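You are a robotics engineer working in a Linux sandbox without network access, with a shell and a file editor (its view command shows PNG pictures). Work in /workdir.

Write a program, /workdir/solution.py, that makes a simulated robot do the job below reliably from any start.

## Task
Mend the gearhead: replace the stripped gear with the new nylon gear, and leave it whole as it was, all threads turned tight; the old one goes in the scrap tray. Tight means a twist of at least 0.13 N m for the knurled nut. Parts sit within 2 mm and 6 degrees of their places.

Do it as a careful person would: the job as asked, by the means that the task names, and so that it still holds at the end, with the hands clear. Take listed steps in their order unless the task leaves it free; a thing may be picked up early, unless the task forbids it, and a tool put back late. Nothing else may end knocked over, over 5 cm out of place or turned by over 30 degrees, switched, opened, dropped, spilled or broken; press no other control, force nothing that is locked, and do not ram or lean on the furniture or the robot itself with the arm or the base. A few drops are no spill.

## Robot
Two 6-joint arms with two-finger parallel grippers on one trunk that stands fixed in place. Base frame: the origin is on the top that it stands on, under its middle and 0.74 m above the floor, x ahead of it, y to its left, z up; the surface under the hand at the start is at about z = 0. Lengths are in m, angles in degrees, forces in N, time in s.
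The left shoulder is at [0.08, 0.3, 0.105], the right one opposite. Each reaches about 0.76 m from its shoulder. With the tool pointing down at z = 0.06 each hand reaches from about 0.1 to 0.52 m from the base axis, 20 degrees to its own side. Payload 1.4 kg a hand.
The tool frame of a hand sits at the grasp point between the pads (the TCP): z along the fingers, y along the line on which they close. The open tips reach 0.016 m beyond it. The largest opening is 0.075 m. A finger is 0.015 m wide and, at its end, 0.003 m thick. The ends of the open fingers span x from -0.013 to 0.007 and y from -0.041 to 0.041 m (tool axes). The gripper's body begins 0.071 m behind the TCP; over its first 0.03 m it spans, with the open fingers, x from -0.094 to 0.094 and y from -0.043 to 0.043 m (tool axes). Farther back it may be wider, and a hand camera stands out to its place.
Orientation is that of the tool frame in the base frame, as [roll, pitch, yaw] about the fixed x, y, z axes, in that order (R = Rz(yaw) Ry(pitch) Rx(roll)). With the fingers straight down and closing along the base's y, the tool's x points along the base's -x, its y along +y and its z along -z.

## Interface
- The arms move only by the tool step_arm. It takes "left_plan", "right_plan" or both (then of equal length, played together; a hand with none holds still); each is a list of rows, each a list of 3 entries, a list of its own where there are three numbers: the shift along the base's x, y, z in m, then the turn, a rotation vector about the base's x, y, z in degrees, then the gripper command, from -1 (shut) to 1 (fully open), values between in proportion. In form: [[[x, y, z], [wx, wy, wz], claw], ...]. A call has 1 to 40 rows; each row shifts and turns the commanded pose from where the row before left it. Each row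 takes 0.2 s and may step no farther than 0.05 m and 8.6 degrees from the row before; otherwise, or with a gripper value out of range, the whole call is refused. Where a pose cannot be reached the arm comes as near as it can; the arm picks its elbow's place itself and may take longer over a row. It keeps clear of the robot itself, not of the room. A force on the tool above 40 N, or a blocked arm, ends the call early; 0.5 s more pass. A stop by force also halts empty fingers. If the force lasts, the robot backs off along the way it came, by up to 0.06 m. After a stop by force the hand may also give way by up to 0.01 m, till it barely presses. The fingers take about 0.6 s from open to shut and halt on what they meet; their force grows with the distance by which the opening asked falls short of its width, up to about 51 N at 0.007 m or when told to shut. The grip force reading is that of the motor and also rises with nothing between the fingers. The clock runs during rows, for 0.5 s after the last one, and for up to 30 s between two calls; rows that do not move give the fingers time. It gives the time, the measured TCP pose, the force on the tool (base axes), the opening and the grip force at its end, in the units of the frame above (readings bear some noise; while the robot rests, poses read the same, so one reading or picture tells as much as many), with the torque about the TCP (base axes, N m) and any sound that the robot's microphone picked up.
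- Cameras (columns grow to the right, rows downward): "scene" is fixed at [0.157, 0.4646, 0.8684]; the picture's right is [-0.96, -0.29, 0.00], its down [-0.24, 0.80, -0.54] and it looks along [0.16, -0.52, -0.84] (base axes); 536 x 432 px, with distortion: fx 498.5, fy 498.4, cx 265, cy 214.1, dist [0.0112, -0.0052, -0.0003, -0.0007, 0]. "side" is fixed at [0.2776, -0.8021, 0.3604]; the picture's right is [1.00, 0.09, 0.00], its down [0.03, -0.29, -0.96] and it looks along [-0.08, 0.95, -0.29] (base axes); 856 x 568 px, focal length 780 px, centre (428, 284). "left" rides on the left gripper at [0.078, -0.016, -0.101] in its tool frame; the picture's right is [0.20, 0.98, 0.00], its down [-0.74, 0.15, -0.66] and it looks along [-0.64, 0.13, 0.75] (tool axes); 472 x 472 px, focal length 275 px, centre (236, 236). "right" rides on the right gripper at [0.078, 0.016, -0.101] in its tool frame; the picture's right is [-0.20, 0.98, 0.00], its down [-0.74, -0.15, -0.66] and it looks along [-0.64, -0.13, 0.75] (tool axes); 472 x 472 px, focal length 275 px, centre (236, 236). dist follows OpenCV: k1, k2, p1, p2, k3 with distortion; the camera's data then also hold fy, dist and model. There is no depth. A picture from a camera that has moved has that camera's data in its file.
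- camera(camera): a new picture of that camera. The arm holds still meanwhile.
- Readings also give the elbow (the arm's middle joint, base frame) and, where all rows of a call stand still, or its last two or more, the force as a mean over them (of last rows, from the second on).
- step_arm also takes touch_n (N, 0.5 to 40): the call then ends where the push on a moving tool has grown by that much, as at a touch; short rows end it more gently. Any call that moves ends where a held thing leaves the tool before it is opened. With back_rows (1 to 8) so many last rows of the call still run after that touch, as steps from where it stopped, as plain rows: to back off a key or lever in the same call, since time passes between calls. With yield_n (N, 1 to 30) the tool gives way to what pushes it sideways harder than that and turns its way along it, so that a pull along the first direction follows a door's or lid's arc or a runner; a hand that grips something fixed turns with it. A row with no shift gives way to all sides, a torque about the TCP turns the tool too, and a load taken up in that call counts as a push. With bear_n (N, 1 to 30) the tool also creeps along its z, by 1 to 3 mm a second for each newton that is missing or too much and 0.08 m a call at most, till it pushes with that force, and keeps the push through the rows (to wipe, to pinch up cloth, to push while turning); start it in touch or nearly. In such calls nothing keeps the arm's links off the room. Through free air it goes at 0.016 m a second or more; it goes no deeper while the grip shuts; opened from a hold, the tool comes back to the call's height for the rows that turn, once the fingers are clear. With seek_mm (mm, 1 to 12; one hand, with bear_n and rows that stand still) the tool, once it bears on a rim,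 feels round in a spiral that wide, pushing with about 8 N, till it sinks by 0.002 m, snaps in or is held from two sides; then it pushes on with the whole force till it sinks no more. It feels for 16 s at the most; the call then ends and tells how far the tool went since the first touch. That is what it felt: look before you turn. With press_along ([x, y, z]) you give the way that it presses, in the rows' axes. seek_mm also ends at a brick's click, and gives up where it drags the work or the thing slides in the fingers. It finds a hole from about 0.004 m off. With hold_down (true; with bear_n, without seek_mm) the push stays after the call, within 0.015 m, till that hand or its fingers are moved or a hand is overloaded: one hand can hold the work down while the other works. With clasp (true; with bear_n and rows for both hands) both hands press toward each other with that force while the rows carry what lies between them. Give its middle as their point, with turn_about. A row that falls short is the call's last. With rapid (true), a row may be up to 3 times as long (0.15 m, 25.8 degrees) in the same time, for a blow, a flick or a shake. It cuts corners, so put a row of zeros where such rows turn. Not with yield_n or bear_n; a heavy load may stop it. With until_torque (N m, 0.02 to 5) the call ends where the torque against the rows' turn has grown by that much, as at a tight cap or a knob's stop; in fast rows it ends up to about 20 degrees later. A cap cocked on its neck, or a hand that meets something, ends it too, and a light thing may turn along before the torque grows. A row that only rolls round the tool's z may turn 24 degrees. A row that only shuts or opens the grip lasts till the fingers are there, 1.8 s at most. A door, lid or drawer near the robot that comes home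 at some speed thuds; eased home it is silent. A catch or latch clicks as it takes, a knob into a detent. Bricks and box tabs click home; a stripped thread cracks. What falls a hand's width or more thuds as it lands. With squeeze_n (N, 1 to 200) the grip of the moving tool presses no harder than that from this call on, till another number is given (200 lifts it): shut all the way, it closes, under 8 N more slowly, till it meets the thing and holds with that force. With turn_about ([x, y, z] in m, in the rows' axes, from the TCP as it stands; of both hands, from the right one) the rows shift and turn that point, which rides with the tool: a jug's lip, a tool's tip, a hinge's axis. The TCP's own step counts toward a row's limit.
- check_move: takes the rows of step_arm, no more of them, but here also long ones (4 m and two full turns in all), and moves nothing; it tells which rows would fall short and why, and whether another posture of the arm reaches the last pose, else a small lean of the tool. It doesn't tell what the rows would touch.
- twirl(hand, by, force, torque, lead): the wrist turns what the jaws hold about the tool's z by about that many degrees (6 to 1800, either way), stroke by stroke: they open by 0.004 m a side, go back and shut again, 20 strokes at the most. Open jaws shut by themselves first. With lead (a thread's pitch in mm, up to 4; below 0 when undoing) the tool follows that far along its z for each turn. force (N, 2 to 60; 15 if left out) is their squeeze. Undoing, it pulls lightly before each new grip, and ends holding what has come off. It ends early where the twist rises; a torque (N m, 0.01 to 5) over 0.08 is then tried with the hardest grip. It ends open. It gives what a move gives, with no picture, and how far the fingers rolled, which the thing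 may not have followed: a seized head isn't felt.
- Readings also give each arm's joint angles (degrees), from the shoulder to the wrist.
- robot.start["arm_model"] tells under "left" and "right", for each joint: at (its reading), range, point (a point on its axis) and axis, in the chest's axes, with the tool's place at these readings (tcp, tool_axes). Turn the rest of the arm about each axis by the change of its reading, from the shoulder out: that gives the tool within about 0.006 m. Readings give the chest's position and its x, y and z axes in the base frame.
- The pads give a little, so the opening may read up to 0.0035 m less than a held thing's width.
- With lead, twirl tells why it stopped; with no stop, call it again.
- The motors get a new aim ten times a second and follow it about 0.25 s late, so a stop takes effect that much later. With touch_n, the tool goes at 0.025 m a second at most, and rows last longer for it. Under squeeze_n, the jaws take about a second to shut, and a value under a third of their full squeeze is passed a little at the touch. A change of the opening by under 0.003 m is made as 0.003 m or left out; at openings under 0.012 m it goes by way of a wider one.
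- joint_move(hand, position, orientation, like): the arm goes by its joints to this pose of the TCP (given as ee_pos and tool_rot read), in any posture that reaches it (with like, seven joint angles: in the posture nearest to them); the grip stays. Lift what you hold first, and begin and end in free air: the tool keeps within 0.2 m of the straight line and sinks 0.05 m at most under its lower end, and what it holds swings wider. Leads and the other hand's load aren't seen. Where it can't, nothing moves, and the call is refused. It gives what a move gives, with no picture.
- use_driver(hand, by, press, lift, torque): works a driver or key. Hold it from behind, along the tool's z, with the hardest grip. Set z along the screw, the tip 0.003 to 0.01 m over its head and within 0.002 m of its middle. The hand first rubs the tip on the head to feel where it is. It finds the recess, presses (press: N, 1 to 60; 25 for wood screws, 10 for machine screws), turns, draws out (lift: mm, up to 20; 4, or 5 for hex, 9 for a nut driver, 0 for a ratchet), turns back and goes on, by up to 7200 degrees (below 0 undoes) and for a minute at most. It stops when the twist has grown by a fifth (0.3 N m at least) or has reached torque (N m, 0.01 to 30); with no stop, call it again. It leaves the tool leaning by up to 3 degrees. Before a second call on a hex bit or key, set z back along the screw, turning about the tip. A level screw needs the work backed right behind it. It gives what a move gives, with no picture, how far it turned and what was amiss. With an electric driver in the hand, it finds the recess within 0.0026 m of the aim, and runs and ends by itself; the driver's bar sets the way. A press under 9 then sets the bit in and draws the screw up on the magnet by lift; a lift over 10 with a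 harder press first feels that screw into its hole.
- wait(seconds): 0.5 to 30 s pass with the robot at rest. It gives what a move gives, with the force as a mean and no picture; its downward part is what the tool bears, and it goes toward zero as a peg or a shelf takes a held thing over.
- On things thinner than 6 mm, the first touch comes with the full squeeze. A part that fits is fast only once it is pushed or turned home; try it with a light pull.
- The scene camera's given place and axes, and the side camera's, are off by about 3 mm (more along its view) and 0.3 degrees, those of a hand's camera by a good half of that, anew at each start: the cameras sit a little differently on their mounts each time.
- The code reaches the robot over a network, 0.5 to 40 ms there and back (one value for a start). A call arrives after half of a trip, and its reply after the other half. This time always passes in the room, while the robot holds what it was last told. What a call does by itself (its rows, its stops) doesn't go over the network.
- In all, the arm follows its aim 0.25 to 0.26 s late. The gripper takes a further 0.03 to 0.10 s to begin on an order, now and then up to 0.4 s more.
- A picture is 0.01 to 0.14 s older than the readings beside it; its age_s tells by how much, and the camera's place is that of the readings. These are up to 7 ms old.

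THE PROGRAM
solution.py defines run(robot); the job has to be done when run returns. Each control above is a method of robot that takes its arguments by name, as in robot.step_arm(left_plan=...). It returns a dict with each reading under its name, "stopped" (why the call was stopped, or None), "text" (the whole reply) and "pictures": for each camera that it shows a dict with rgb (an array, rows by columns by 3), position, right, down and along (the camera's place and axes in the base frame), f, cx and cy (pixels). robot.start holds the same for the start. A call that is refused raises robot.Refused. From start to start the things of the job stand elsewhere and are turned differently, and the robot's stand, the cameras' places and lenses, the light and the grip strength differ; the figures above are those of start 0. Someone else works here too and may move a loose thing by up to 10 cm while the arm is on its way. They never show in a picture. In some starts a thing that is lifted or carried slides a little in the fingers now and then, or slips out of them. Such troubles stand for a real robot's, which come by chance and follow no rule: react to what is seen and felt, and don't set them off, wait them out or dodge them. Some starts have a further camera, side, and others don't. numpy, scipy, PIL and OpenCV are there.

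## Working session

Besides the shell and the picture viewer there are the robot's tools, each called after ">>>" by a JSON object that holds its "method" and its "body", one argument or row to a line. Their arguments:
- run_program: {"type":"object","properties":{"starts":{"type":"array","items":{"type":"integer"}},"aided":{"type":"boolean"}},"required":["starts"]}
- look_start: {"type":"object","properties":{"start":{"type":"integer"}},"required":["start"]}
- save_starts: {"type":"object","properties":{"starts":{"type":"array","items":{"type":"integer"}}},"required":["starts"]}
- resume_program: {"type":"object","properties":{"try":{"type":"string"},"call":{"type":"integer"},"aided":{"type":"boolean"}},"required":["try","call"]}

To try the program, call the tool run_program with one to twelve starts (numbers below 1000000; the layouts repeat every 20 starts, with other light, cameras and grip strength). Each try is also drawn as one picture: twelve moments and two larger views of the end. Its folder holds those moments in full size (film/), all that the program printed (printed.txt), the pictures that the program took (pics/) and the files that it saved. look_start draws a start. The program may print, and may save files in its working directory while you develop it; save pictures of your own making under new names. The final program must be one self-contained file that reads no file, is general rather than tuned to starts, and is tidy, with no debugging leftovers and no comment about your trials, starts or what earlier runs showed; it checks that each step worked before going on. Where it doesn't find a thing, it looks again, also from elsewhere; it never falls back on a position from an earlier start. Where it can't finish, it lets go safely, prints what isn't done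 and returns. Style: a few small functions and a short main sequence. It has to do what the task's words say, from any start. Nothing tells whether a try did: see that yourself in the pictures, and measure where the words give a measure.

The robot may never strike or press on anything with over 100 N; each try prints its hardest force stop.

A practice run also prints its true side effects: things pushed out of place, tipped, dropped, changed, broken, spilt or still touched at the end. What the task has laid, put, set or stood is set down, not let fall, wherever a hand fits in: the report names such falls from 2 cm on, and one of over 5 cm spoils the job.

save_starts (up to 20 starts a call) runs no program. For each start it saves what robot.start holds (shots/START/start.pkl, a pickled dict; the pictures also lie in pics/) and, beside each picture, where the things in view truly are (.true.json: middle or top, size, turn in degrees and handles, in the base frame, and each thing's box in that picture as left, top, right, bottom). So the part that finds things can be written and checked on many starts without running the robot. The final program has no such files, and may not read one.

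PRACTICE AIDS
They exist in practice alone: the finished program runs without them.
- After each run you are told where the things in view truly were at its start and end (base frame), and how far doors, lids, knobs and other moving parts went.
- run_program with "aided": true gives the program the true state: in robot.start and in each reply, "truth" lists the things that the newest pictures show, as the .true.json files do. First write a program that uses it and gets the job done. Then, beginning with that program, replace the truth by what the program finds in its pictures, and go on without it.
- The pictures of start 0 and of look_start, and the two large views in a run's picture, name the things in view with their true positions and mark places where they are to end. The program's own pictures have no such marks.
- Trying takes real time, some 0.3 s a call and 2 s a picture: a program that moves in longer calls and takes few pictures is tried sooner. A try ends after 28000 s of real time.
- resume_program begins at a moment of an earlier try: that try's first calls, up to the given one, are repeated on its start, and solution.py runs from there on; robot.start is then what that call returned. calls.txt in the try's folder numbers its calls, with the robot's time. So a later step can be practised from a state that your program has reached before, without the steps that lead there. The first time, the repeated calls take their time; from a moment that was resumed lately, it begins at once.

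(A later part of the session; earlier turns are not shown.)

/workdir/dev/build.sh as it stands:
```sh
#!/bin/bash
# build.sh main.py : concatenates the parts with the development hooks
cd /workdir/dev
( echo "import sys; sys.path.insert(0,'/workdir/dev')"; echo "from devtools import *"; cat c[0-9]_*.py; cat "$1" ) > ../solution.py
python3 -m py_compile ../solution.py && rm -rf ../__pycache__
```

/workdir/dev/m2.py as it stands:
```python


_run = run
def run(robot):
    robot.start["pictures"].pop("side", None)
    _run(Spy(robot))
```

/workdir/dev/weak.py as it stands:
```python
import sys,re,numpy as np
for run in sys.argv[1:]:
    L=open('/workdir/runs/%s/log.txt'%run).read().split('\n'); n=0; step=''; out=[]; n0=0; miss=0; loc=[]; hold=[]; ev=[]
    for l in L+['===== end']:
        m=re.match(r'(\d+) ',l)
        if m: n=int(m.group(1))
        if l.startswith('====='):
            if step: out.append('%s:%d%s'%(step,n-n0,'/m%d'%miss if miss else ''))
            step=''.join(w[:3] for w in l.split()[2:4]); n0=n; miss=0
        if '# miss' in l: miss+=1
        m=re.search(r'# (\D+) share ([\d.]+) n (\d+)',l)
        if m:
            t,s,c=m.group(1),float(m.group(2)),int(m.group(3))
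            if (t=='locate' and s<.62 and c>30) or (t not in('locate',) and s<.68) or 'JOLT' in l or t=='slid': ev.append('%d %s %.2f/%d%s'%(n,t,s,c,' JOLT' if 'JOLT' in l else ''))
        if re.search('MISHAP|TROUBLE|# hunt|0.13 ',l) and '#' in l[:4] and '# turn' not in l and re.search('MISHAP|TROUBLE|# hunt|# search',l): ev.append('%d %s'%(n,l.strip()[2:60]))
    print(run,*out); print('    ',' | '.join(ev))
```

```bash
cd /workdir/dev; ./build.sh m2.py; time python3 fake.py 2>&1 | cut -c1-260
```

```text
0 HUNT scrap tray sim 757 pics 65 lean 8 cpu 10.6 nut:r0 nut:r0 nut:r0 nut:r0 cov:r0 out:r0 str:r0 str:l0 >new:r0 >out:r0 >cov:r0 >nut:r0 >nut:r0 >nut:r0 >nut:r0
1 sim 761 pics 64 lean 9 cpu 11.5 nut:r0 nut:r0 nut:r0 nut:r0 cov:r0 out:r0 str:r0 str:l0 >new:r0 >out:r0 >cov:r0 >nut:r0 >nut:r0 >nut:r0 >nut:r0
2 sim 763 pics 65 lean 5 cpu 9.8 nut:l0 nut:l0 nut:r0 nut:r0 cov:r0 out:r0 str:r0 str:l0 >new:r0 >out:r0 >cov:r0 >nut:l0 >nut:l0 >nut:r0 >nut:r0
3 sim 762 pics 65 lean 5 cpu 11.7 nut:r0 nut:r0 nut:r0 nut:r0 cov:r0 out:r0 str:r0 str:l0 >new:r0 >out:r0 >cov:r0 >nut:r0 >nut:r0 >nut:r0 >nut:r0
4 sim 763 pics 65 lean 2 cpu 8.9 nut:r0 nut:r0 nut:l0 nut:l0 cov:r0 out:r0 str:r0 str:l0 >new:r0 >out:r0 >cov:r0 >nut:r0 >nut:r0 >nut:l0 >nut:l0
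5 sim 745 pics 63 lean 5 cpu 10.6 nut:r0 nut:r0 nut:r0 nut:r0 cov:r0 out:r0 str:r0 str:l0 >new:r0 >out:r0 >cov:r0 >nut:r0 >nut:r0 >nut:r0 >nut:r0
6 sim 750 pics 65 lean 5 cpu 10.3 nut:r0 nut:r0 nut:r0 nut:r0 cov:r0 out:r0 str:r0 str:l0 >new:r0 >out:r0 >cov:r0 >nut:r0 >nut:r0 >nut:r0 >nut:r0
7 HUNT scrap tray sim 774 pics 65 lean 5 cpu 9.8 nut:r0 nut:r0 nut:r0 nut:r0 cov:r0 out:r0 str:r0 str:l0 >new:r0 >out:r0 >cov:r0 >nut:r0 >nut:r0 >nut:r0 >nut:r0
8 HUNT scrap tray sim 754 pics 65 lean 5 cpu 10.7 nut:r0 nut:r0 nut:r0 nut:r0 cov:r0 out:r0 str:r0 str:l0 >new:r0 >out:r0 >cov:r0 >nut:r0 >nut:r0 >nut:r0 >nut:r0
9 sim 753 pics 65 lean 5 cpu 10.3 nut:r0 nut:r0 nut:r0 nut:r0 cov:r0 out:r0 str:r0 str:l0 >new:r0 >out:r0 >cov:r0 >nut:r0 >nut:r0 >nut:r0 >nut:r0
10 sim 764 pics 65 lean 2 cpu 9.2 nut:r0 nut:r0 nut:l0 nut:l0 cov:r0 out:r0 str:r0 str:l0 >new:r0 >out:r0 >cov:r0 >nut:r0 >nut:r0 >nut:l0 >nut:l0
11 sim 764 pics 65 lean 5 cpu 11.9 nut:r0 nut:r0 nut:r0 nut:r0 cov:r0 out:r0 str:r0 str:l0 >new:r0 >out:r0 >cov:r0 >nut:r0 >nut:r0 >nut:r0 >nut:r0
12 HUNT scrap tray sim 763 pics 65 lean 5 cpu 9.1 nut:r0 nut:r0 nut:l0 nut:l0 cov:r0 out:r0 str:r0 str:l0 >new:r0 >out:r0 >cov:r0 >nut:r0 >nut:r0 >nut:l0 >nut:l0
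13 sim 763 pics 65 lean 5 cpu 11.6 nut:r0 nut:r0 nut:r0 nut:r0 cov:r0 out:r0 str:r0 str:l0 >new:r0 >out:r0 >cov:r0 >nut:r0 >nut:r0 >nut:r0 >nut:r0
14 sim 745 pics 65 lean 5 cpu 10.1 nut:r0 nut:r0 nut:r0 nut:r0 cov:r0 out:r0 str:r0 str:l0 >new:r0 >out:r0 >cov:r0 >nut:r0 >nut:r0 >nut:r0 >nut:r0
15 sim 752 pics 65 lean 11 cpu 9.0 nut:r0 nut:r0 nut:l0 nut:l0 cov:r0 out:r0 str:r0 str:l0 >new:r0 >out:r0 >cov:r0 >nut:r0 >nut:r0 >nut:l0 >nut:l0
16 sim 759 pics 65 lean 5 cpu 11.6 nut:r0 nut:r0 nut:r0 nut:r0 cov:r0 out:r0 str:r0 str:l0 >new:r0 >out:r0 >cov:r0 >nut:r0 >nut:r0 >nut:r0 >nut:r0
17 sim 757 pics 65 lean 5 cpu 11.7 nut:r0 nut:r0 nut:r0 nut:r0 cov:r0 out:r0 str:r0 str:l0 >new:r0 >out:r0 >cov:r0 >nut:r0 >nut:r0 >nut:r0 >nut:r0
18 HUNT new nylon gear sim 774 pics 65 lean 3 cpu 8.7 nut:l0 nut:l0 nut:r0 nut:r0 cov:r0 out:r0 str:r0 str:l0 >new:r0 >out:r0 >cov:r0 >nut:l0 >nut:l0 >nut:r0 >nut:r0
19 sim 741 pics 65 lean 5 cpu 8.4 nut:r0 nut:r0 nut:r0 nut:r0 cov:r0 out:r0 str:r0 str:l0 >new:r0 >out:r0 >cov:r0 >nut:r0 >nut:r0 >nut:r0 >nut:r0
real	3m26.540s
user	3m18.744s
sys	0m10.857s
```

>>> {"method": "run_program", "body": {
  "starts": [57,127,129,124,110,115,118,119,112,131,108,146],
  "aided": true
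}}

```text
start 57: the program ran to its end; ended at 930 s after 730 calls; force stops 0; side effects: none; picture: runs/018_start57/film.png
truly, at the start (base frame, m): gearhead cover middle [0.32, -0.08, 0.041], turned -90.0 degrees; new nylon gear middle [0.353, -0.293, 0.008], turned -92.0 degrees; output gear middle [0.32, -0.11, 0.051], turned -90.0 degrees; knurled nut middle [0.3, -0.021, 0.06], turned -90.0 degrees; knurled nut middle [0.34, -0.021, 0.06], turned -90.0 degrees; knurled nut middle [0.3, -0.139, 0.06], turned -90.0 degrees; knurled nut middle [0.339, -0.139, 0.06], turned -90.0 degrees; parts tray middle [0.39, -0.41, 0.01], turned -90.0 degrees; scrap tray middle [0.351, 0.131, 0.018], turned -92.0 degrees; gearhead leaflet middle [0.533, -0.084, 0.133], turned -91.0 degrees; taped stock carton middle [0.695, -0.53, 0.055], turned -94.0 degrees
truly, at the end (base frame, m): gearhead cover middle [0.32, -0.081, 0.041], turned -90.0 degrees; brass gear middle [0.32, -0.051, 0.031], turned -90.0 degrees; new nylon gear middle [0.32, -0.08, 0.039], turned -20.0 degrees; output gear middle [0.32, -0.11, 0.051], turned -94.0 degrees; knurled nut middle [0.301, -0.021, 0.059], turned 91.0 degrees; knurled nut middle [0.339, -0.021, 0.059], turned 92.0 degrees; knurled nut middle [0.301, -0.139, 0.059], turned 81.0 degrees; knurled nut middle [0.34, -0.139, 0.059], turned 82.0 degrees; stripped gear middle [0.353, 0.13, 0.012], turned -20.0 degrees; scrap top [0.351, 0.131, 0.004], turned -92.0 degrees; parts tray middle [0.39, -0.41, 0.01], turned -90.0 degrees; scrap tray middle [0.351, 0.131, 0.018], turned -92.0 degrees; gearhead leaflet middle [0.533, -0.084, 0.133], turned -91.0 degrees

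start 127: the program ran to its end; ended at 948 s after 738 calls; force stops 0; side effects: none; picture: runs/018_start127/film.png
truly, at the start (base frame, m): gearhead cover middle [0.32, -0.08, 0.041], turned -90.0 degrees; new nylon gear middle [0.152, -0.1, 0.008], turned 56.0 degrees; output gear middle [0.32, -0.11, 0.051], turned -90.0 degrees; knurled nut middle [0.3, -0.021, 0.06], turned -90.0 degrees; knurled nut middle [0.34, -0.021, 0.06], turned -90.0 degrees; knurled nut middle [0.3, -0.139, 0.06], turned -90.0 degrees; knurled nut middle [0.339, -0.139, 0.06], turned -90.0 degrees; scrap top [0.428, 0.192, 0.004], turned -107.0 degrees; scrap tray middle [0.428, 0.192, 0.018], turned -107.0 degrees; parts tray middle [0.39, -0.41, 0.01], turned -90.0 degrees; gearhead leaflet middle [0.647, -0.122, 0.133], turned -86.0 degrees; taped stock carton middle [0.695, -0.53, 0.055], turned -94.0 degrees
truly, at the end (base frame, m): gearhead cover middle [0.32, -0.08, 0.041], turned -90.0 degrees; new nylon gear middle [0.32, -0.079, 0.039], turned 76.0 degrees; output gear middle [0.32, -0.11, 0.051], turned -97.0 degrees; knurled nut middle [0.3, -0.021, 0.059], turned 95.0 degrees; knurled nut middle [0.34, -0.021, 0.059], turned 88.0 degrees; knurled nut middle [0.3, -0.139, 0.059], turned 74.0 degrees; knurled nut middle [0.339, -0.139, 0.059], turned 85.0 degrees; stripped gear middle [0.426, 0.195, 0.012], turned 25.0 degrees; scrap top [0.428, 0.192, 0.004], turned -107.0 degrees; parts tray middle [0.39, -0.41, 0.01], turned -90.0 degrees; scrap tray middle [0.428, 0.192, 0.018], turned -107.0 degrees; gearhead leaflet middle [0.647, -0.122, 0.133], turned -86.0 degrees

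start 129: the program ran to its end; ended at 596 s after 415 calls; force stops 0; side effects: none; picture: runs/018_start129/film.png
truly, at the start (base frame, m): gearhead cover middle [0.32, -0.08, 0.041], turned -90.0 degrees; new nylon gear middle [0.194, -0.077, 0.008], turned 61.0 degrees; output gear middle [0.32, -0.11, 0.051], turned -90.0 degrees; knurled nut middle [0.3, -0.021, 0.06], turned -90.0 degrees; knurled nut middle [0.34, -0.021, 0.06], turned -90.0 degrees; knurled nut middle [0.3, -0.139, 0.06], turned -90.0 degrees; knurled nut middle [0.339, -0.139, 0.06], turned -90.0 degrees; scrap top [0.272, 0.265, 0.004], turned -94.0 degrees; parts tray middle [0.39, -0.41, 0.01], turned -90.0 degrees; scrap tray middle [0.272, 0.265, 0.018], turned -94.0 degrees; gearhead leaflet middle [0.569, -0.093, 0.133], turned -101.0 degrees; taped stock carton middle [0.695, -0.53, 0.055], turned -94.0 degrees
truly, at the end (base frame, m): gearhead cover middle [0.277, -0.367, 0.017], turned 90.0 degrees; new nylon gear middle [0.32, -0.079, 0.039], turned 104.0 degrees; output gear middle [0.382, -0.231, 0.024], turned 172.0 degrees; knurled nut middle [0.319, -0.224, 0.007], turned 48.0 degrees; knurled nut middle [0.294, -0.265, 0.007], turned 32.0 degrees; knurled nut middle [0.271, -0.223, 0.007], turned 50.0 degrees; knurled nut middle [0.238, -0.167, 0.007], turned 125.0 degrees; stripped gear middle [0.273, 0.268, 0.012], turned -50.0 degrees; scrap top [0.272, 0.265, 0.004], turned -94.0 degrees; scrap tray middle [0.272, 0.265, 0.018], turned -94.0 degrees; parts tray middle [0.39, -0.41, 0.01], turned -90.0 degrees; gearhead leaflet middle [0.569, -0.093, 0.133], turned -101.0 degrees
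The right hand was stopped on its way; trying again
The right hand was stopped on its way; trying again
The right hand was stopped on its way; trying again
The right hand was stopped on its way; trying again
The right hand was stopped on its way; trying again
The right hand was stopped on its way; trying again
Stopped: the output gear keeps going wrong. Not done: put on the output gear, put on the cover, put on the nut, put on the nut, put on the nut, put on the nut.

start 124: the program ran to its end; ended at 940 s after 736 calls; force stops 0; side effects: none; picture: runs/018_start124/film.png
truly, at the start (base frame, m): gearhead cover middle [0.27, 0.02, 0.041], turned -90.0 degrees; new nylon gear middle [0.093, 0.002, 0.008], turned 99.0 degrees; output gear middle [0.27, -0.01, 0.051], turned -90.0 degrees; knurled nut middle [0.25, 0.079, 0.06], turned -90.0 degrees; knurled nut middle [0.29, 0.079, 0.06], turned -90.0 degrees; knurled nut middle [0.25, -0.039, 0.06], turned -90.0 degrees; knurled nut middle [0.289, -0.039, 0.06], turned -90.0 degrees; scrap top [0.38, 0.342, 0.004], turned -61.0 degrees; scrap tray middle [0.38, 0.342, 0.018], turned -61.0 degrees; parts tray middle [0.34, -0.31, 0.01], turned -90.0 degrees; taped stock carton middle [0.645, -0.43, 0.055], turned -94.0 degrees; gearhead leaflet middle [0.573, -0.016, 0.133], turned -79.0 degrees
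truly, at the end (base frame, m): gearhead cover middle [0.269, 0.02, 0.041], turned -90.0 degrees; new nylon gear middle [0.27, 0.021, 0.039], turned 103.0 degrees; output gear middle [0.27, -0.01, 0.051], turned -96.0 degrees; knurled nut middle [0.251, 0.079, 0.059], turned 94.0 degrees; knurled nut middle [0.29, 0.079, 0.059], turned 93.0 degrees; knurled nut middle [0.25, -0.039, 0.059], turned 86.0 degrees; knurled nut middle [0.29, -0.039, 0.059], turned 93.0 degrees; stripped gear middle [0.377, 0.346, 0.012], turned 25.0 degrees; scrap top [0.38, 0.342, 0.004], turned -61.0 degrees; parts tray middle [0.34, -0.31, 0.01], turned -90.0 degrees; scrap tray middle [0.38, 0.342, 0.018], turned -61.0 degrees; taped stock carton middle [0.645, -0.43, 0.055], turned -94.0 degrees; gearhead leaflet middle [0.573, -0.016, 0.133], turned -79.0 degrees
The cover has slipped from the fingers; trying again

start 110: the program ran to its end; ended at 937 s after 722 calls; force stops 0; side effects: none; picture: runs/018_start110/film.png
truly, at the start (base frame, m): gearhead cover middle [0.27, 0.02, 0.041], turned -90.0 degrees; new nylon gear middle [0.106, -0.013, 0.008], turned -119.0 degrees; output gear middle [0.27, -0.01, 0.051], turned -90.0 degrees; knurled nut middle [0.25, 0.079, 0.06], turned -90.0 degrees; knurled nut middle [0.29, 0.079, 0.06], turned -90.0 degrees; knurled nut middle [0.25, -0.039, 0.06], turned -90.0 degrees; knurled nut middle [0.289, -0.039, 0.06], turned -90.0 degrees; scrap top [0.248, 0.26, 0.004], turned -101.0 degrees; parts tray middle [0.34, -0.31, 0.01], turned -90.0 degrees; scrap tray middle [0.248, 0.26, 0.018], turned -101.0 degrees; gearhead leaflet middle [0.531, 0.13, 0.133], turned -86.0 degrees; taped stock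 carton middle [0.645, -0.43, 0.055], turned -94.0 degrees
truly, at the end (base frame, m): gearhead cover middle [0.27, 0.02, 0.041], turned -90.0 degrees; new nylon gear middle [0.27, 0.02, 0.039], turned -103.0 degrees; output gear middle [0.27, -0.01, 0.051], turned -97.0 degrees; knurled nut middle [0.251, 0.079, 0.059], turned 95.0 degrees; knurled nut middle [0.289, 0.079, 0.059], turned 91.0 degrees; knurled nut middle [0.25, -0.039, 0.059], turned 86.0 degrees; knurled nut middle [0.29, -0.039, 0.059], turned 67.0 degrees; stripped gear middle [0.246, 0.26, 0.012], turned -29.0 degrees; scrap top [0.248, 0.26, 0.004], turned -101.0 degrees; scrap tray middle [0.248, 0.26, 0.018], turned -101.0 degrees; parts tray middle [0.34, -0.31, 0.01], turned -90.0 degrees; gearhead leaflet middle [0.531, 0.13, 0.133], turned -86.0 degrees; taped stock carton middle [0.645, -0.43, 0.055], turned -94.0 degrees

start 115: the program ran to its end; ended at 952 s after 745 calls; force stops 0; side effects: none; picture: runs/018_start115/film.png
truly, at the start (base frame, m): gearhead cover middle [0.32, -0.03, 0.041], turned -90.0 degrees; new nylon gear middle [0.406, -0.01, 0.008], turned -64.0 degrees; output gear middle [0.32, -0.06, 0.051], turned -90.0 degrees; knurled nut middle [0.3, 0.029, 0.06], turned -90.0 degrees; knurled nut middle [0.34, 0.029, 0.06], turned -90.0 degrees; knurled nut middle [0.3, -0.089, 0.06], turned -90.0 degrees; knurled nut middle [0.339, -0.089, 0.06], turned -90.0 degrees; scrap top [0.411, 0.149, 0.004], turned -77.0 degrees; parts tray middle [0.39, -0.36, 0.01], turned -90.0 degrees; scrap tray middle [0.411, 0.149, 0.018], turned -77.0 degrees; gearhead leaflet middle [0.599, 0.1, 0.133], turned -88.0 degrees; taped stock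 carton middle [0.695, -0.48, 0.055], turned -94.0 degrees
truly, at the end (base frame, m): gearhead cover middle [0.321, -0.03, 0.041], turned -90.0 degrees; new nylon gear middle [0.32, -0.029, 0.039], turned -21.0 degrees; output gear middle [0.32, -0.06, 0.051], turned -94.0 degrees; knurled nut middle [0.301, 0.029, 0.059], turned 92.0 degrees; knurled nut middle [0.34, 0.029, 0.059], turned 88.0 degrees; knurled nut middle [0.301, -0.089, 0.059], turned 95.0 degrees; knurled nut middle [0.34, -0.089, 0.059], turned 90.0 degrees; stripped gear middle [0.408, 0.15, 0.012], turned -34.0 degrees; scrap top [0.411, 0.149, 0.004], turned -77.0 degrees; parts tray middle [0.39, -0.36, 0.01], turned -90.0 degrees; scrap tray middle [0.411, 0.149, 0.018], turned -77.0 degrees; gearhead leaflet middle [0.599, 0.1, 0.133], turned -88.0 degrees

start 118: the program ran to its end; ended at 945 s after 734 calls; force stops 0; side effects: none; picture: runs/018_start118/film.png
truly, at the start (base frame, m): gearhead cover middle [0.27, 0.02, 0.041], turned -90.0 degrees; new nylon gear middle [0.342, -0.024, 0.008], turned 67.0 degrees; output gear middle [0.27, -0.01, 0.051], turned -90.0 degrees; knurled nut middle [0.25, 0.079, 0.06], turned -90.0 degrees; knurled nut middle [0.29, 0.079, 0.06], turned -90.0 degrees; knurled nut middle [0.25, -0.039, 0.06], turned -90.0 degrees; knurled nut middle [0.289, -0.039, 0.06], turned -90.0 degrees; scrap top [0.222, 0.21, 0.004], turned -123.0 degrees; parts tray middle [0.34, -0.31, 0.01], turned -90.0 degrees; gearhead leaflet middle [0.541, 0.136, 0.133], turned -87.0 degrees; scrap tray middle [0.222, 0.21, 0.018], turned -123.0 degrees; taped stock carton middle [0.645, -0.43, 0.055], turned -94.0 degrees
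truly, at the end (base frame, m): gearhead cover middle [0.27, 0.02, 0.041], turned -90.0 degrees; new nylon gear middle [0.27, 0.02, 0.039], turned 104.0 degrees; output gear middle [0.27, -0.01, 0.051], turned -95.0 degrees; knurled nut middle [0.251, 0.079, 0.059], turned 91.0 degrees; knurled nut middle [0.29, 0.079, 0.059], turned 90.0 degrees; knurled nut middle [0.25, -0.039, 0.059], turned 87.0 degrees; knurled nut middle [0.29, -0.039, 0.059], turned 85.0 degrees; stripped gear middle [0.22, 0.212, 0.012], turned -50.0 degrees; scrap top [0.222, 0.21, 0.004], turned -123.0 degrees; parts tray middle [0.34, -0.31, 0.01], turned -90.0 degrees; scrap tray middle [0.222, 0.21, 0.018], turned -123.0 degrees; gearhead leaflet middle [0.541, 0.136, 0.133], turned -87.0 degrees; taped stock carton middle [0.645, -0.43, 0.055], turned -94.0 degrees

start 119: the program ran to its end; ended at 949 s after 738 calls; force stops 0; side effects: none; picture: runs/018_start119/film.png
truly, at the start (base frame, m): gearhead cover middle [0.32, -0.08, 0.041], turned -90.0 degrees; new nylon gear middle [0.232, -0.135, 0.008], turned -122.0 degrees; output gear middle [0.32, -0.11, 0.051], turned -90.0 degrees; knurled nut middle [0.3, -0.021, 0.06], turned -90.0 degrees; knurled nut middle [0.34, -0.021, 0.06], turned -90.0 degrees; knurled nut middle [0.3, -0.139, 0.06], turned -90.0 degrees; knurled nut middle [0.339, -0.139, 0.06], turned -90.0 degrees; scrap top [0.372, 0.208, 0.004], turned -115.0 degrees; scrap tray middle [0.372, 0.208, 0.018], turned -115.0 degrees; parts tray middle [0.39, -0.41, 0.01], turned -90.0 degrees; gearhead leaflet middle [0.616, -0.069, 0.133], turned -105.0 degrees; taped stock carton middle [0.695, -0.53, 0.055], turned -94.0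 degrees
truly, at the end (base frame, m): gearhead cover middle [0.32, -0.08, 0.041], turned -90.0 degrees; new nylon gear middle [0.32, -0.079, 0.039], turned -103.0 degrees; output gear middle [0.32, -0.11, 0.051], turned -97.0 degrees; knurled nut middle [0.301, -0.021, 0.059], turned 97.0 degrees; knurled nut middle [0.34, -0.021, 0.059], turned 92.0 degrees; knurled nut middle [0.301, -0.139, 0.059], turned 90.0 degrees; knurled nut middle [0.34, -0.139, 0.059], turned 3.0 degrees; stripped gear middle [0.371, 0.213, 0.012], turned -55.0 degrees; scrap top [0.372, 0.208, 0.004], turned -115.0 degrees; parts tray middle [0.39, -0.41, 0.01], turned -90.0 degrees; scrap tray middle [0.372, 0.208, 0.018], turned -115.0 degrees; gearhead leaflet middle [0.616, -0.069, 0.133], turned -105.0 degrees

start 112: the program ran to its end; ended at 945 s after 726 calls; force stops 0; side effects: none; picture: runs/018_start112/film.png
truly, at the start (base frame, m): gearhead cover middle [0.32, -0.03, 0.041], turned -90.0 degrees; new nylon gear middle [0.286, -0.212, 0.008], turned 52.0 degrees; output gear middle [0.32, -0.06, 0.051], turned -90.0 degrees; knurled nut middle [0.3, 0.029, 0.06], turned -90.0 degrees; knurled nut middle [0.34, 0.029, 0.06], turned -90.0 degrees; knurled nut middle [0.3, -0.089, 0.06], turned -90.0 degrees; knurled nut middle [0.339, -0.089, 0.06], turned -90.0 degrees; scrap top [0.308, 0.207, 0.004], turned -91.0 degrees; parts tray middle [0.39, -0.36, 0.01], turned -90.0 degrees; scrap tray middle [0.308, 0.207, 0.018], turned -91.0 degrees; gearhead leaflet middle [0.624, -0.072, 0.133], turned -85.0 degrees; taped stock carton middle [0.695, -0.48, 0.055], turned -94.0 degrees
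truly, at the end (base frame, m): gearhead cover middle [0.32, -0.03, 0.041], turned -90.0 degrees; new nylon gear middle [0.32, -0.029, 0.039], turned 159.0 degrees; output gear middle [0.32, -0.06, 0.051], turned -94.0 degrees; knurled nut middle [0.3, 0.029, 0.059], turned 90.0 degrees; knurled nut middle [0.34, 0.029, 0.059], turned 85.0 degrees; knurled nut middle [0.3, -0.089, 0.059], turned 86.0 degrees; knurled nut middle [0.339, -0.089, 0.059], turned 82.0 degrees; scrap top [0.308, 0.207, 0.004], turned -91.0 degrees; scrap tray middle [0.308, 0.207, 0.018], turned -91.0 degrees; parts tray middle [0.39, -0.36, 0.01], turned -90.0 degrees; gearhead leaflet middle [0.624, -0.072, 0.133], turned -85.0 degrees

start 131: the program ran to its end; ended at 922 s after 694 calls; force stops 0; side effects: none; picture: runs/018_start131/film.png
truly, at the start (base frame, m): gearhead cover middle [0.22, -0.13, 0.041], turned -90.0 degrees; new nylon gear middle [0.237, -0.266, 0.008], turned 138.0 degrees; output gear middle [0.22, -0.16, 0.051], turned -90.0 degrees; knurled nut middle [0.2, -0.071, 0.06], turned -90.0 degrees; knurled nut middle [0.24, -0.071, 0.06], turned -90.0 degrees; knurled nut middle [0.2, -0.189, 0.06], turned -90.0 degrees; knurled nut middle [0.239, -0.189, 0.06], turned -90.0 degrees; scrap top [0.278, 0.099, 0.004], turned -105.0 degrees; gearhead leaflet middle [0.532, -0.149, 0.133], turned -100.0 degrees; parts tray middle [0.29, -0.46, 0.01], turned -90.0 degrees; scrap tray middle [0.278, 0.099, 0.018], turned -105.0 degrees; taped stock carton middle [0.595, -0.58, 0.055], turned -94.0 degrees
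truly, at the end (base frame, m): gearhead cover middle [0.22, -0.13, 0.041], turned -90.0 degrees; brass gear middle [0.22, -0.101, 0.031], turned -90.0 degrees; new nylon gear middle [0.22, -0.13, 0.039], turned -76.0 degrees; output gear middle [0.22, -0.16, 0.051], turned -96.0 degrees; knurled nut middle [0.201, -0.071, 0.059], turned 89.0 degrees; knurled nut middle [0.24, -0.071, 0.059], turned 82.0 degrees; knurled nut middle [0.201, -0.189, 0.059], turned 66.0 degrees; knurled nut middle [0.239, -0.189, 0.059], turned 88.0 degrees; stripped gear middle [0.276, 0.098, 0.012], turned -95.0 degrees; scrap top [0.278, 0.099, 0.004], turned -105.0 degrees; parts tray middle [0.29, -0.46, 0.01], turned -90.0 degrees; scrap tray middle [0.278, 0.099, 0.018], turned -105.0 degrees; gearhead leaflet middle [0.532, -0.149, 0.133], turned -100.0 degrees; taped stock carton middle [0.595, -0.58, 0.055], turned -94.0 degrees

start 108: the program ran to its end; ended at 557 s after 363 calls; force stops 1, the hardest at 40 N; side effects: none; picture: runs/018_start108/film.png
truly, at the start (base frame, m): gearhead cover middle [0.32, -0.08, 0.041], turned -90.0 degrees; new nylon gear middle [0.329, -0.218, 0.008], turned -51.0 degrees; output gear middle [0.32, -0.11, 0.051], turned -90.0 degrees; knurled nut middle [0.3, -0.021, 0.06], turned -90.0 degrees; knurled nut middle [0.34, -0.021, 0.06], turned -90.0 degrees; knurled nut middle [0.3, -0.139, 0.06], turned -90.0 degrees; knurled nut middle [0.339, -0.139, 0.06], turned -90.0 degrees; scrap tray middle [0.284, 0.259, 0.018], turned -63.0 degrees; parts tray middle [0.39, -0.41, 0.01], turned -90.0 degrees; gearhead leaflet middle [0.583, -0.034, 0.133], turned -80.0 degrees; taped stock carton middle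 [0.695, -0.53, 0.055], turned -94.0 degrees
truly, at the end (base frame, m): gearhead cover middle [0.175, -0.112, 0.017], turned -90.0 degrees; brass gear middle [0.32, -0.05, 0.031], turned -90.0 degrees; new nylon gear middle [0.329, -0.218, 0.008], turned -51.0 degrees; output gear middle [0.463, -0.104, 0.017], turned 111.0 degrees; knurled nut middle [0.292, -0.265, 0.007], turned 52.0 degrees; knurled nut middle [0.238, -0.128, 0.007], turned 111.0 degrees; knurled nut middle [0.269, -0.225, 0.007], turned 56.0 degrees; knurled nut middle [0.238, -0.175, 0.007], turned 27.0 degrees; stripped gear middle [0.32, -0.079, 0.039], turned -89.0 degrees; scrap tray middle [0.284, 0.259, 0.018], turned -63.0 degrees; parts tray middle [0.39, -0.41, 0.01], turned -90.0 degrees; gearhead leaflet middle [0.583, -0.034, 0.133], turned -80.0 degrees
truly, parts that move: way bar (green end pushed in: it drives in; red: o slides from -5 (shut) to 5 (open) mm: 5 at the start, 5 to 5 on the way, 5 at the end
The output gear has slipped from the fingers; trying again
The right hand was stopped on its way; trying again
Stopped: the output gear is not to be found. Not done: take off the output gear, take off the stripped gear, put on the new gear, put on the output gear, put on the cover, put on the nut, put on the nut, put on the nut, put on the nut.

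start 146: the program ran to its end; ended at 914 s after 695 calls; force stops 0; side effects: none; picture: runs/018_start146/film.png
truly, at the start (base frame, m): gearhead cover middle [0.22, -0.13, 0.041], turned -90.0 degrees; new nylon gear middle [0.218, -0.327, 0.008], turned -65.0 degrees; output gear middle [0.22, -0.16, 0.051], turned -90.0 degrees; knurled nut middle [0.2, -0.071, 0.06], turned -90.0 degrees; knurled nut middle [0.24, -0.071, 0.06], turned -90.0 degrees; knurled nut middle [0.2, -0.189, 0.06], turned -90.0 degrees; knurled nut middle [0.239, -0.189, 0.06], turned -90.0 degrees; gearhead leaflet middle [0.467, -0.133, 0.133], turned -74.0 degrees; scrap tray middle [0.227, 0.215, 0.018], turned -109.0 degrees; parts tray middle [0.29, -0.46, 0.01], turned -90.0 degrees; taped stock carton middle [0.595, -0.58, 0.055], turned -94.0 degrees
truly, at the end (base frame, m): gearhead cover middle [0.22, -0.13, 0.041], turned -90.0 degrees; new nylon gear middle [0.22, -0.13, 0.039], turned 34.0 degrees; output gear middle [0.22, -0.16, 0.051], turned -92.0 degrees; knurled nut middle [0.201, -0.071, 0.059], turned 76.0 degrees; knurled nut middle [0.24, -0.071, 0.059], turned 89.0 degrees; knurled nut middle [0.201, -0.189, 0.059], turned 90.0 degrees; knurled nut middle [0.24, -0.189, 0.059], turned 93.0 degrees; stripped gear middle [0.226, 0.217, 0.012], turned -154.0 degrees; scrap top [0.227, 0.215, 0.004], turned -109.0 degrees; scrap tray middle [0.227, 0.215, 0.018], turned -109.0 degrees; parts tray middle [0.29, -0.46, 0.01], turned -90.0 degrees; gearhead leaflet middle [0.467, -0.133, 0.133], turned -74.0 degrees; taped stock carton middle [0.595, -0.58, 0.055], turned -94.0 degrees
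```

```bash
cd /workdir; python3 dev/weak.py $(ls runs | grep ^018_) | cut -c1-900
```

```text
018_start108 offnut:52 offnut:51 offnut:52 offnut:51 offcov:20 offout:117
     257 MISHAP the output gear has slipped from the fingers | 261 search output gear 0.13 0.5112368 | 263 hunt output gear 0.13 0.3079027 | 263 hunt output gear 0.5 0.85308903 | 265 search output gear 0.13 0.86597496 | 265 output gear 0.16/14 | 267 hunt output gear 0.13 0.5092237 | 267 hunt output gear 0.5 0.5997001 | 269 hunt output gear 0.13 0.4282655 | 269 hunt output gear 0.5 0.71397793 | 271 hunt output gear 0.13 0.4886704 | 271 hunt output gear 0.5 0.6917604 | 273 search output gear 0.13 0.71827114 | 273 output gear 0.22/24 | 275 hunt output gear 0.13 0.45782775 | 275 hunt output gear 0.5 0.9653681 | 277 search output gear 0.13 0.7390348 | 277 output gear 0.25/38 | 279 hunt output gear 0.13 0.1234064 | 279 hunt output gear 0.5 0.7370559 | 281 search output gear 0.13 0.5997001 | 281 output gear 0.12/18 | 283 hunt output gear 0.13 0.06377003 | 283 hunt output gear 0.5 0.9200725 | 28
018_start110 offnut:52 offnut:51 offnut:54 offnut:52 offcov:22 offout:21 offstr:47 onnew:39/m2 onout:45/m3 oncov:44/m2 onnut:63/m1 onnut:64/m2 onnut:77/m3 onnut:71/m3
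     74 locate 0.94/226 JOLT | 112 hold 0.67/16 | 260 hold 0.66/75 | 282 hold 0.65/96 | 319 locate 0.86/109 JOLT | 375 hold 0.58/66 | 380 hold 0.61/69 | 385 hold 0.61/69 | 462 hold 0.58/14 | 527 hold 0.58/14 | 530 hold 0.58/14 | 592 hold 0.65/15 | 597 hold 0.65/15 | 602 hold 0.65/15 | 666 hold 0.67/16 | 671 hold 0.67/16 | 675 hold 0.67/16
018_start112 offnut:53 offnut:53 offnut:53 offnut:51 offcov:23 offout:21 offstr:49 onnew:44/m3 onout:42/m3 oncov:43/m2 onnut:68/m3 onnut:69/m3 onnut:65/m2 onnut:72/m3
     24 locate 0.83/205 JOLT | 473 hold 0.62/15 | 535 hold 0.67/16 | 540 hold 0.62/15 | 675 hold 0.64/16 | 680 hold 0.64/16
018_start115 offnut:53 offnut:53 offnut:56 offnut:53 offcov:19 offout:22 offstr:45 onnew:48/m3 onout:45/m3 oncov:50/m3 onnut:61/m2 onnut:71/m3 onnut:74/m3 onnut:75/m3
     5 gearhead 0.56/257 | 240 locate 0.71/206 JOLT | 321 locate 0.85/70 JOLT | 542 hold 0.67/16 | 690 hold 0.62/15
018_start118 offnut:53 offnut:52 offnut:54 offnut:51 offcov:22 offout:21 offstr:45 onnew:45/m3 onout:44/m3 oncov:51/m3 onnut:64/m1 onnut:71/m3 onnut:71/m3 onnut:70/m3
     115 hold 0.67/16 | 168 hold 0.65/15 | 219 hold 0.64/16 | 378 hold 0.67/76 | 388 hold 0.66/75 | 611 hold 0.57/13 | 616 hold 0.57/13 | 619 hold 0.61/14 | 673 hold 0.58/14 | 681 hold 0.58/14 | 685 hold 0.58/14
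018_start119 offnut:51 offnut:52 offnut:53 offnut:55 offcov:20 offout:20 offstr:51 onnew:46/m3 onout:45/m3 oncov:52/m3 onnut:73/m3 onnut:67/m2 onnut:70/m3 onnut:63/m1
     24 locate 0.95/231 JOLT | 220 locate 1.00/79 JOLT | 281 hold 0.65/93 | 284 locate 0.86/241 JOLT | 308 locate 1.00/5 JOLT | 372 locate 0.89/49 JOLT | 393 hold 0.65/73 | 435 locate 0.81/79 JOLT | 487 hold 0.57/13 | 542 search nut 0.13 0.9993754 | 557 hold 0.67/16 | 560 hold 0.62/15 | 679 locate 0.87/62 JOLT
018_start124 offnut:53 offnut:51 offnut:54 offnut:51 offcov:36 offout:21 offstr:42 onnew:33/m1 onout:39/m2 oncov:50/m3 onnut:70/m3 onnut:65/m2 onnut:75/m3 onnut:76/m3
     5 gearhead 0.42/184 | 64 hold 0.67/16 | 75 locate 0.96/220 JOLT | 243 MISHAP the cover has slipped from the fingers | 601 hold 0.65/15 | 606 hold 0.65/15 | 611 locate 0.94/145 JOLT | 664 locate 0.97/111 JOLT
018_start127 offnut:51 offnut:53 offnut:52 offnut:53 offcov:19 offout:20 offstr:47 onnew:45/m3 onout:40/m3 oncov:50/m3 onnut:73/m3 onnut:74/m3 onnut:74/m3 onnut:67/m2
     341 locate 0.86/194 JOLT | 468 hold 0.58/14 | 473 hold 0.62/15 | 547 hold 0.67/16 | 608 locate 0.84/218 JOLT | 691 hold 0.67/16
018_start129 offnut:52 offnut:51 offnut:51 offnut:53 offcov:20 offout:20 offstr:47 onnew:41/m3 onout:60
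     359 search output gear 0.13 0.9919845 | 359 output gear 0.17/26 | 361 hunt output gear 0.13 0.0006868168 | 361 hunt output gear 0.5 0.76135004 | 363 search output gear 0.13 0.24040957 | 365 hunt output gear 0.13 0.9995002 | 367 output gear 0.49/74 | 367 search output gear 0.13 0.9995002 | 367 output gear 0.49/74 | 369 hunt output gear 0.13 0.94928116 | 371 output gear 0.65/98 | 373 output gear 0.50/70 | 373 search output gear 0.13 0.9995002 | 373 output gear 0.49/69 | 375 hunt output gear 0.13 0.9995002 | 375 hunt output gear 0.5 0.9995002 | 377 hunt output gear 0.13 0.7491675 | 377 hunt output gear 0.5 0.7361467 | 379 hunt output gear 0.13 0.7139803 | 381 search output gear 0.13 0.9991673 | 381 output gear 0.48/39 | 383 hunt output gear 0.13 0.6493779 | 383 hunt output gear 0.5 0.99932677 | 385 search output gear 0.13 0.52606523 | 387 hunt output gear 0.13 0.42842406 | 387 hunt out
018_start131 offnut:51 offnut:51 offnut:53 offnut:52 offcov:21 offout:20 offstr:44 onnew:38/m2 onout:34/m2 oncov:38/m1 onnut:63/m2 onnut:62/m1 onnut:67/m3 onnut:80/m3
     166 hold 0.67/16 | 317 search new gear 0.13 0.9994447 | 433 locate 0.98/255 JOLT | 551 locate 0.56/72 | 563 hold 0.58/14 | 563 locate 0.96/199 JOLT | 568 hold 0.67/16 | 570 hold 0.58/14 | 616 locate 0.87/13 JOLT
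018_start146 offnut:50 offnut:51 offnut:51 offnut:51 offcov:22 offout:19 offstr:54 onnew:32/m1 onout:29/m1 oncov:42/m2 onnut:70/m3 onnut:64/m2 onnut:69/m3 onnut:71/m3
     161 hold 0.67/16 | 214 hold 0.62/15 | 289 locate 0.92/70 JOLT | 289 search stripped gear 0.13 0.8689591 | 289 stripped gear 0.60/51 | 291 hunt stripped gear 0.13 0.26286358 | 291 hunt stripped gear 0.5 0.5911554 | 293 hunt stripped gear 0.13 0.9995002 | 352 locate 1.00/7 JOLT | 354 locate 1.00/8 JOLT | 436 hold 0.62/15 | 441 hold 0.67/16 | 506 locate 0.92/207 JOLT | 575 hold 0.67/16 | 579 hold 0.67/16 | 644 hold 0.58/14 | 647 hold 0.67/16
018_start57 offnut:52 offnut:51 offnut:52 offnut:54 offcov:22 offout:21 offstr:47 onnew:45/m3 onout:45/m3 oncov:45/m2 onnut:63/m2 onnut:63/m2 onnut:75/m3 onnut:75/m3
     63 hold 0.67/16 | 280 hold 0.65/96 | 472 hold 0.67/16 | 532 hold 0.67/16 | 536 hold 0.67/16 | 595 hold 0.58/14 | 600 hold 0.58/14 | 675 hold 0.67/16
```

```bash
cd /workdir; grep -n "put on output" runs/018_start129/log.txt; awk '/put on output/{f=1} f' runs/018_start129/log.txt | cut -c1-330 | head -60
```

```text
755:===== put on output gear
===== put on output gear
356 step r n8 d[  31.4 -205.6   43.1] w[  1.4  -0.4 -88.6] g27.5  -> t507/1137 [ 349.7 -280.3  122.3] F [-1.4, -0.5, -1.4] Mz 0.01 o27.0 gf0 
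357 camera right
  # locate share 0.82 n 83 [ 0.5 -0.3 -0.3 -0.8 -2.5 -3.1]  93
  # at [  29.78 -200.17  123.42]
  # search output gear 0.02 0.9995002
  # output gear share 0.84 n 126 [-0.3 -0.3  0.   0.  -0.1 -1.2] [ 356.996 -287.959    0.043] -89.7521463258035
358 step r n3 d[  0.8   0.3 -51.4] w[ 0.5 -0.  -0.5] g21.5  -> t509/1141 [ 350.6 -280.9   72.2] F [-0.4, -0.1, 0.4] Mz 0.01 o21.8 gf0 
     truth: output gear [382, -231, 24] t45 y172
359 camera right
  # locate share 0.83 n 53 [ 0.   0.6  0.2  0.9 -0.4  1.4]  56
  # at [  30.49 -200.12   73.66]
  # search output gear 0.02 0
  # search output gear 0.13 0.9919845
  # output gear share 0.17 n 26 [-0.1 -0.   0.  -0.   0.   1.6] [ 401.742 -227.763    0.008] -93.66197196789675
360 step r n6 d[-98.3 -43.   51.4] w[-0.6  0.3 -8.4] g21.5  -> t511/1145 [ 255.8 -321.7  124.6] F [2.3, 0.2, 0.6] Mz 0.01 o21.8 gf0 
361 camera scene
  # hunt output gear 0.13 0.0006868168
  # hunt output gear 0.5 0.76135004
362 step r n11 d[ 31.7 427.8   1.4] w[ 8.6 -4.   8.6] g27.5  -> t514/1152 [285.1 102.9 124.9] F [-2.9, -5.6, -2.1] Mz 0.06 o27.8 gf0 
363 camera right
     truth: brass gear [320, -51, 31] t0 y-90
  # locate share 0.85 n 199 [ 0.8 -0.5 -0.3 -1.5  2.3 -1.3]  185
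  # at [-31.64 176.25 124.21]
  # search output gear 0.02 0
  # search output gear 0.13 0.24040957
364 step r n10 d[  19.1 -395.8   -0. ] w[-13.   -0.8  68.4] g75.0  -> t517/1157 [ 303.1 -289.6  125.2] F [1.7, 0.9, 1.6] Mz -0.03 o75.1 gf0 
365 camera right
  # locate share 0.77 n 164 [ 0.1  0.3  0.2  2.1 -1.9  1. ]  163
  # at [ -17.58 -208.84  125.44]
  # hunt output gear 0.13 0.9995002
366 step r n5 d[86.1 73.  -0.9] w[ 0.3 -0.1 -8.8] g27.5  -> t520/1164 [ 388.3 -220.5  125. ] F [-5.1, -0.5, -2.3] Mz 0.0 o27.4 gf0 
367 camera right
  # locate share 0.78 n 299 [ 0.2  0.2  0.2 -0.6  0.   3.2]  314
  # at [  68.67 -141.88  125.87]
  # search output gear 0.02 0.9995002
  # output gear share 0.49 n 74 [ 0.2  0.   0.  -0.1 -0.  -1.4] [ 390.06  -236.748    0.033] -0.08240516315876387
  # search output gear 0.13 0.9995002
  # output gear share 0.49 n 74 [ 0.2  0.   0.  -0.1 -0.  -1.5] [ 390.045 -236.742    0.032] -0.08715887895407734
368 step r n9 d[-87.  -74.8  -1.3] w[   2.4   -1.2 -128.8] g75.0  -> t523/1169 [ 304.8 -293.5  122.4] F [1.7, -0.3, 1.0] Mz 0.03 o74.7 gf0 
369 camera right
  # locate share 0.00 n 0 [0. 0. 0. 0. 0. 0.]  0
  # at [ -15.18 -211.31  124.55]
  # hunt output gear 0.13 0.94928116
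370 step r n9 d[84.9 68.2  1.1] w[ -1.5   1.5 128.7] g27.5  -> t526/1175 [ 388.3 -226.9  124.6] F [-2.2, 0.3, -1.2] Mz -0.03 o27.8 gf0 
371 camera right
     truth: brass gear [320, -51, 31] t0 y-90
  # locate share 0.79 n 298 [-0.2  0.   0.1 -1.3  2.2  1. ]  315
  # at [  68.3  -148.62  125.39]
  # search output gear 0.02 0.9995002
  # output gear share 0.65 n 98 [ 0.2  0.   0.   0.1  0.  -6.3] [ 391.576 -234.732    0.022] -2.3626424016235044
372 step r n3 d[ -3.    1.7 -53.4] w[-0.   0.5 -1.9] g21.5  -> t528/1179 [ 385.1 -224.8   74.3] F [-0.7, -0.5, 0.5] Mz 0.01 o21.8 gf0 
373 camera right
  # locate share 0.84 n 248 [-0.1 -0.2  0.2 -0.3  0.2 -2.7]  249
  # at [  65.36 -147.34   75.45]
  # search output gear 0.02 0.9995002
  # output gear share 0.50 n 70 [-0.4  0.1  0.   0.1 -0.2 10.1] [ 391.221 -234.065    0.018] -5.786531311538876
  # search output gear 0.13 0.9995002
  # output gear share 0.49 n 69 [  0.1   0.3   0.    0.    0.1 -17.6] [ 391.207 -234.188    0.038] -5.371397773236061
374 step r n6 d[ 18.7 -68.6  52.2] w[  0.7  -1.2 -58. ] g75.0  -> t530/1183 [ 404.4 -292.8  124.4] F [2.0, -0.7, 0.2] Mz 0.01 o74.7 gf0 
```

```bash
cd /workdir; ls runs/018_start129/pics | sed -n 1,400p | tr '\n' ' ' | cut -c1-1500; echo; ls runs/018_start129/fits | tr '\n' ' ' | cut -c1500-3000; cat dev/zoom.py; awk '/put on output/{f=1} f' runs/018_start129/log.txt | cut -c1-400 | grep -n -i -B1 "stopped\|MISHAP" | head -40
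```

```text
000_left.json 000_left.png 000_right.json 000_right.png 000_scene.json 000_scene.png 000_side.json 000_side.png 003_scene.json 003_scene.png 004_right.json 004_right.png 005_left.json 005_left.png 007_left.json 007_left.png 010_left.json 010_left.png 012_left.json 012_left.png 015_left.json 015_left.png 018_right.json 018_right.png 021_right.json 021_right.png 023_right.json 023_right.png 026_right.json 026_right.png 028_right.json 028_right.png 074_right.json 074_right.png 077_right.json 077_right.png 089_right.json 089_right.png 091_right.json 091_right.png 135_right.json 135_right.png 138_right.json 138_right.png 150_right.json 150_right.png 152_right.json 152_right.png 193_right.json 193_right.png 195_right.json 195_right.png 207_right.json 207_right.png 209_right.json 209_right.png 250_right.json 250_right.png 252_right.json 252_right.png 265_right.json 265_right.png 267_right.json 267_right.png 271_right.json 271_right.png 274_right.json 274_right.png 286_right.json 286_right.png 288_right.json 288_right.png 292_right.json 292_right.png 295_right.json 295_right.png 307_right.json 307_right.png 309_right.json 309_right.png 315_right.json 315_right.png 318_right.json 318_right.png 331_left.json 331_left.png 333_left.json 333_left.png 340_left.json 340_left.png 342_left.json 342_left.png 353_left.json 353_left.png 357_right.json 357_right.png 359_right.json 359_right.png 364_right.json 364_right.png 366_right.json 366_right.png 370_right.json 370_right.png 375_right.json 3


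import sys,cv2,numpy as np
# zoom.py out scale file:x0,y0,x1,y1 ...
out=sys.argv[1]; k=float(sys.argv[2]); ims=[]
for a in sys.argv[3:]:
    f,_,b=a.partition(':'); im=cv2.imread(f)
    x0,y0,x1,y1=map(int,b.split(',')) if b else (0,0,im.shape[1],im.shape[0])
    z=cv2.resize(im[y0:y1,x0:x1],None,fx=k,fy=k,interpolation=cv2.INTER_CUBIC)
    for x in range(-(-x0//20)*20,x1,20):
        X=int((x-x0+.5)*k); cv2.line(z,(X,0),(X,8),(0,0,255)); cv2.putText(z,str(x),(X-10,20),0,.35,(0,0,255))
    for y in range(-(-y0//20)*20,y1,20):
        Y=int((y-y0+.5)*k); cv2.line(z,(0,Y),(8,Y),(0,0,255)); cv2.putText(z,str(y),(10,Y+4),0,.35,(0,0,255))
    ims.append(z)
rows=[];cur=[];w=0
for z in ims:
    if cur and w+z.shape[1]>1900: rows.append(cur);cur=[];w=0
    cur.append(z);w+=z.shape[1]
rows.append(cur)
def cat(r):
    h=max(z.shape[0] for z in r); return np.hstack([np.pad(z,((0,h-z.shape[0]),(0,0),(0,0))) for z in r])
rows=[cat(r) for r in rows]; w=max(r.shape[1] for r in rows)
cv2.imwrite(out,np.vstack([np.pad(r,((0,0),(0,w-r.shape[1]),(0,0))) for r in rows]))
134-398 step r n8 d[-191.9  185.1    0.7] w[   6.7    5.8 -108.6] g27.5  -> t576/1290 [ 24.7  63.7 127.4] F [-0.1, -4.4, -2.3] Mz 0.02 o27.8 gf0  right hand out of reach, approached as far as the arm can: row 6 (row 6: the arm would meet the robot's body; short by 0.016 m and 7.0 degrees)
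135:  # MISHAP the right hand was stopped on its way
--
138-401 step r n5 d[-79.7  68.7   1. ] w[  4.8   4.1 -46.8] g27.5  -> t579/1296 [ 24.8  64.3 128.9] F [-0.2, -0.5, 0.5] Mz -0.02 o27.8 gf0  right hand out of reach, approached as far as the arm can: row 3 (row 3: the arm would meet the robot's body; short by 0.035 m and 15.0 degrees)
139:  # MISHAP the right hand was stopped on its way
--
142-404 step r n5 d[-79.6  69.5   1.1] w[  4.9   3.9 -46.8] g27.5  -> t582/1302 [ 25.  62. 123.] F [0.2, 0.7, 0.5] Mz -0.01 o27.8 gf0  right hand out of reach, approached as far as the arm can: row 3 (row 3: the arm would meet the robot's body; short by 0.036 m and 15.0 degrees)
143:  # MISHAP the right hand was stopped on its way
--
146-407 step r n5 d[-79.3  71.9   1.1] w[  5.5   3.9 -46.4] g27.5  -> t586/1309 [ 24.9  62.4 126.5] F [-0.1, -0.7, -0.5] Mz -0.02 o27.8 gf0  right hand out of reach, approached as far as the arm can: row 3 (row 3: the arm would meet the robot's body; short by 0.035 m and 15.0 degrees)
147:  # MISHAP the right hand was stopped on its way
--
150-410 step r n5 d[-79.3  70.9   1.1] w[  5.2   4.  -46.4] g27.5  -> t589/1315 [ 25.1  63.3 127.1] F [0.6, -1.3, -0.9] Mz 0.0 o27.8 gf0  right hand out of reach, approached as far as the arm can: row 3 (row 3: the arm would meet the robot's body; short by 0.036 m and 15.0 degrees)
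151:  # MISHAP the right hand was stopped on its way
--
154-413 step r n5 d[-79.2  70.7   1.1] w[  5.1   3.9 -46.4] g27.5  -> t593/1320 [ 25.4  63.4 126.9] F [-0.2, -0.2, 0.5] Mz -0.01 o27.8 gf0  right hand out of reach, approached as far as the arm can: row 3 (row 3: the arm would meet the robot's body; short by 0.036 m and 15.0 degrees)
155:  # MISHAP the right hand was stopped on its way
```

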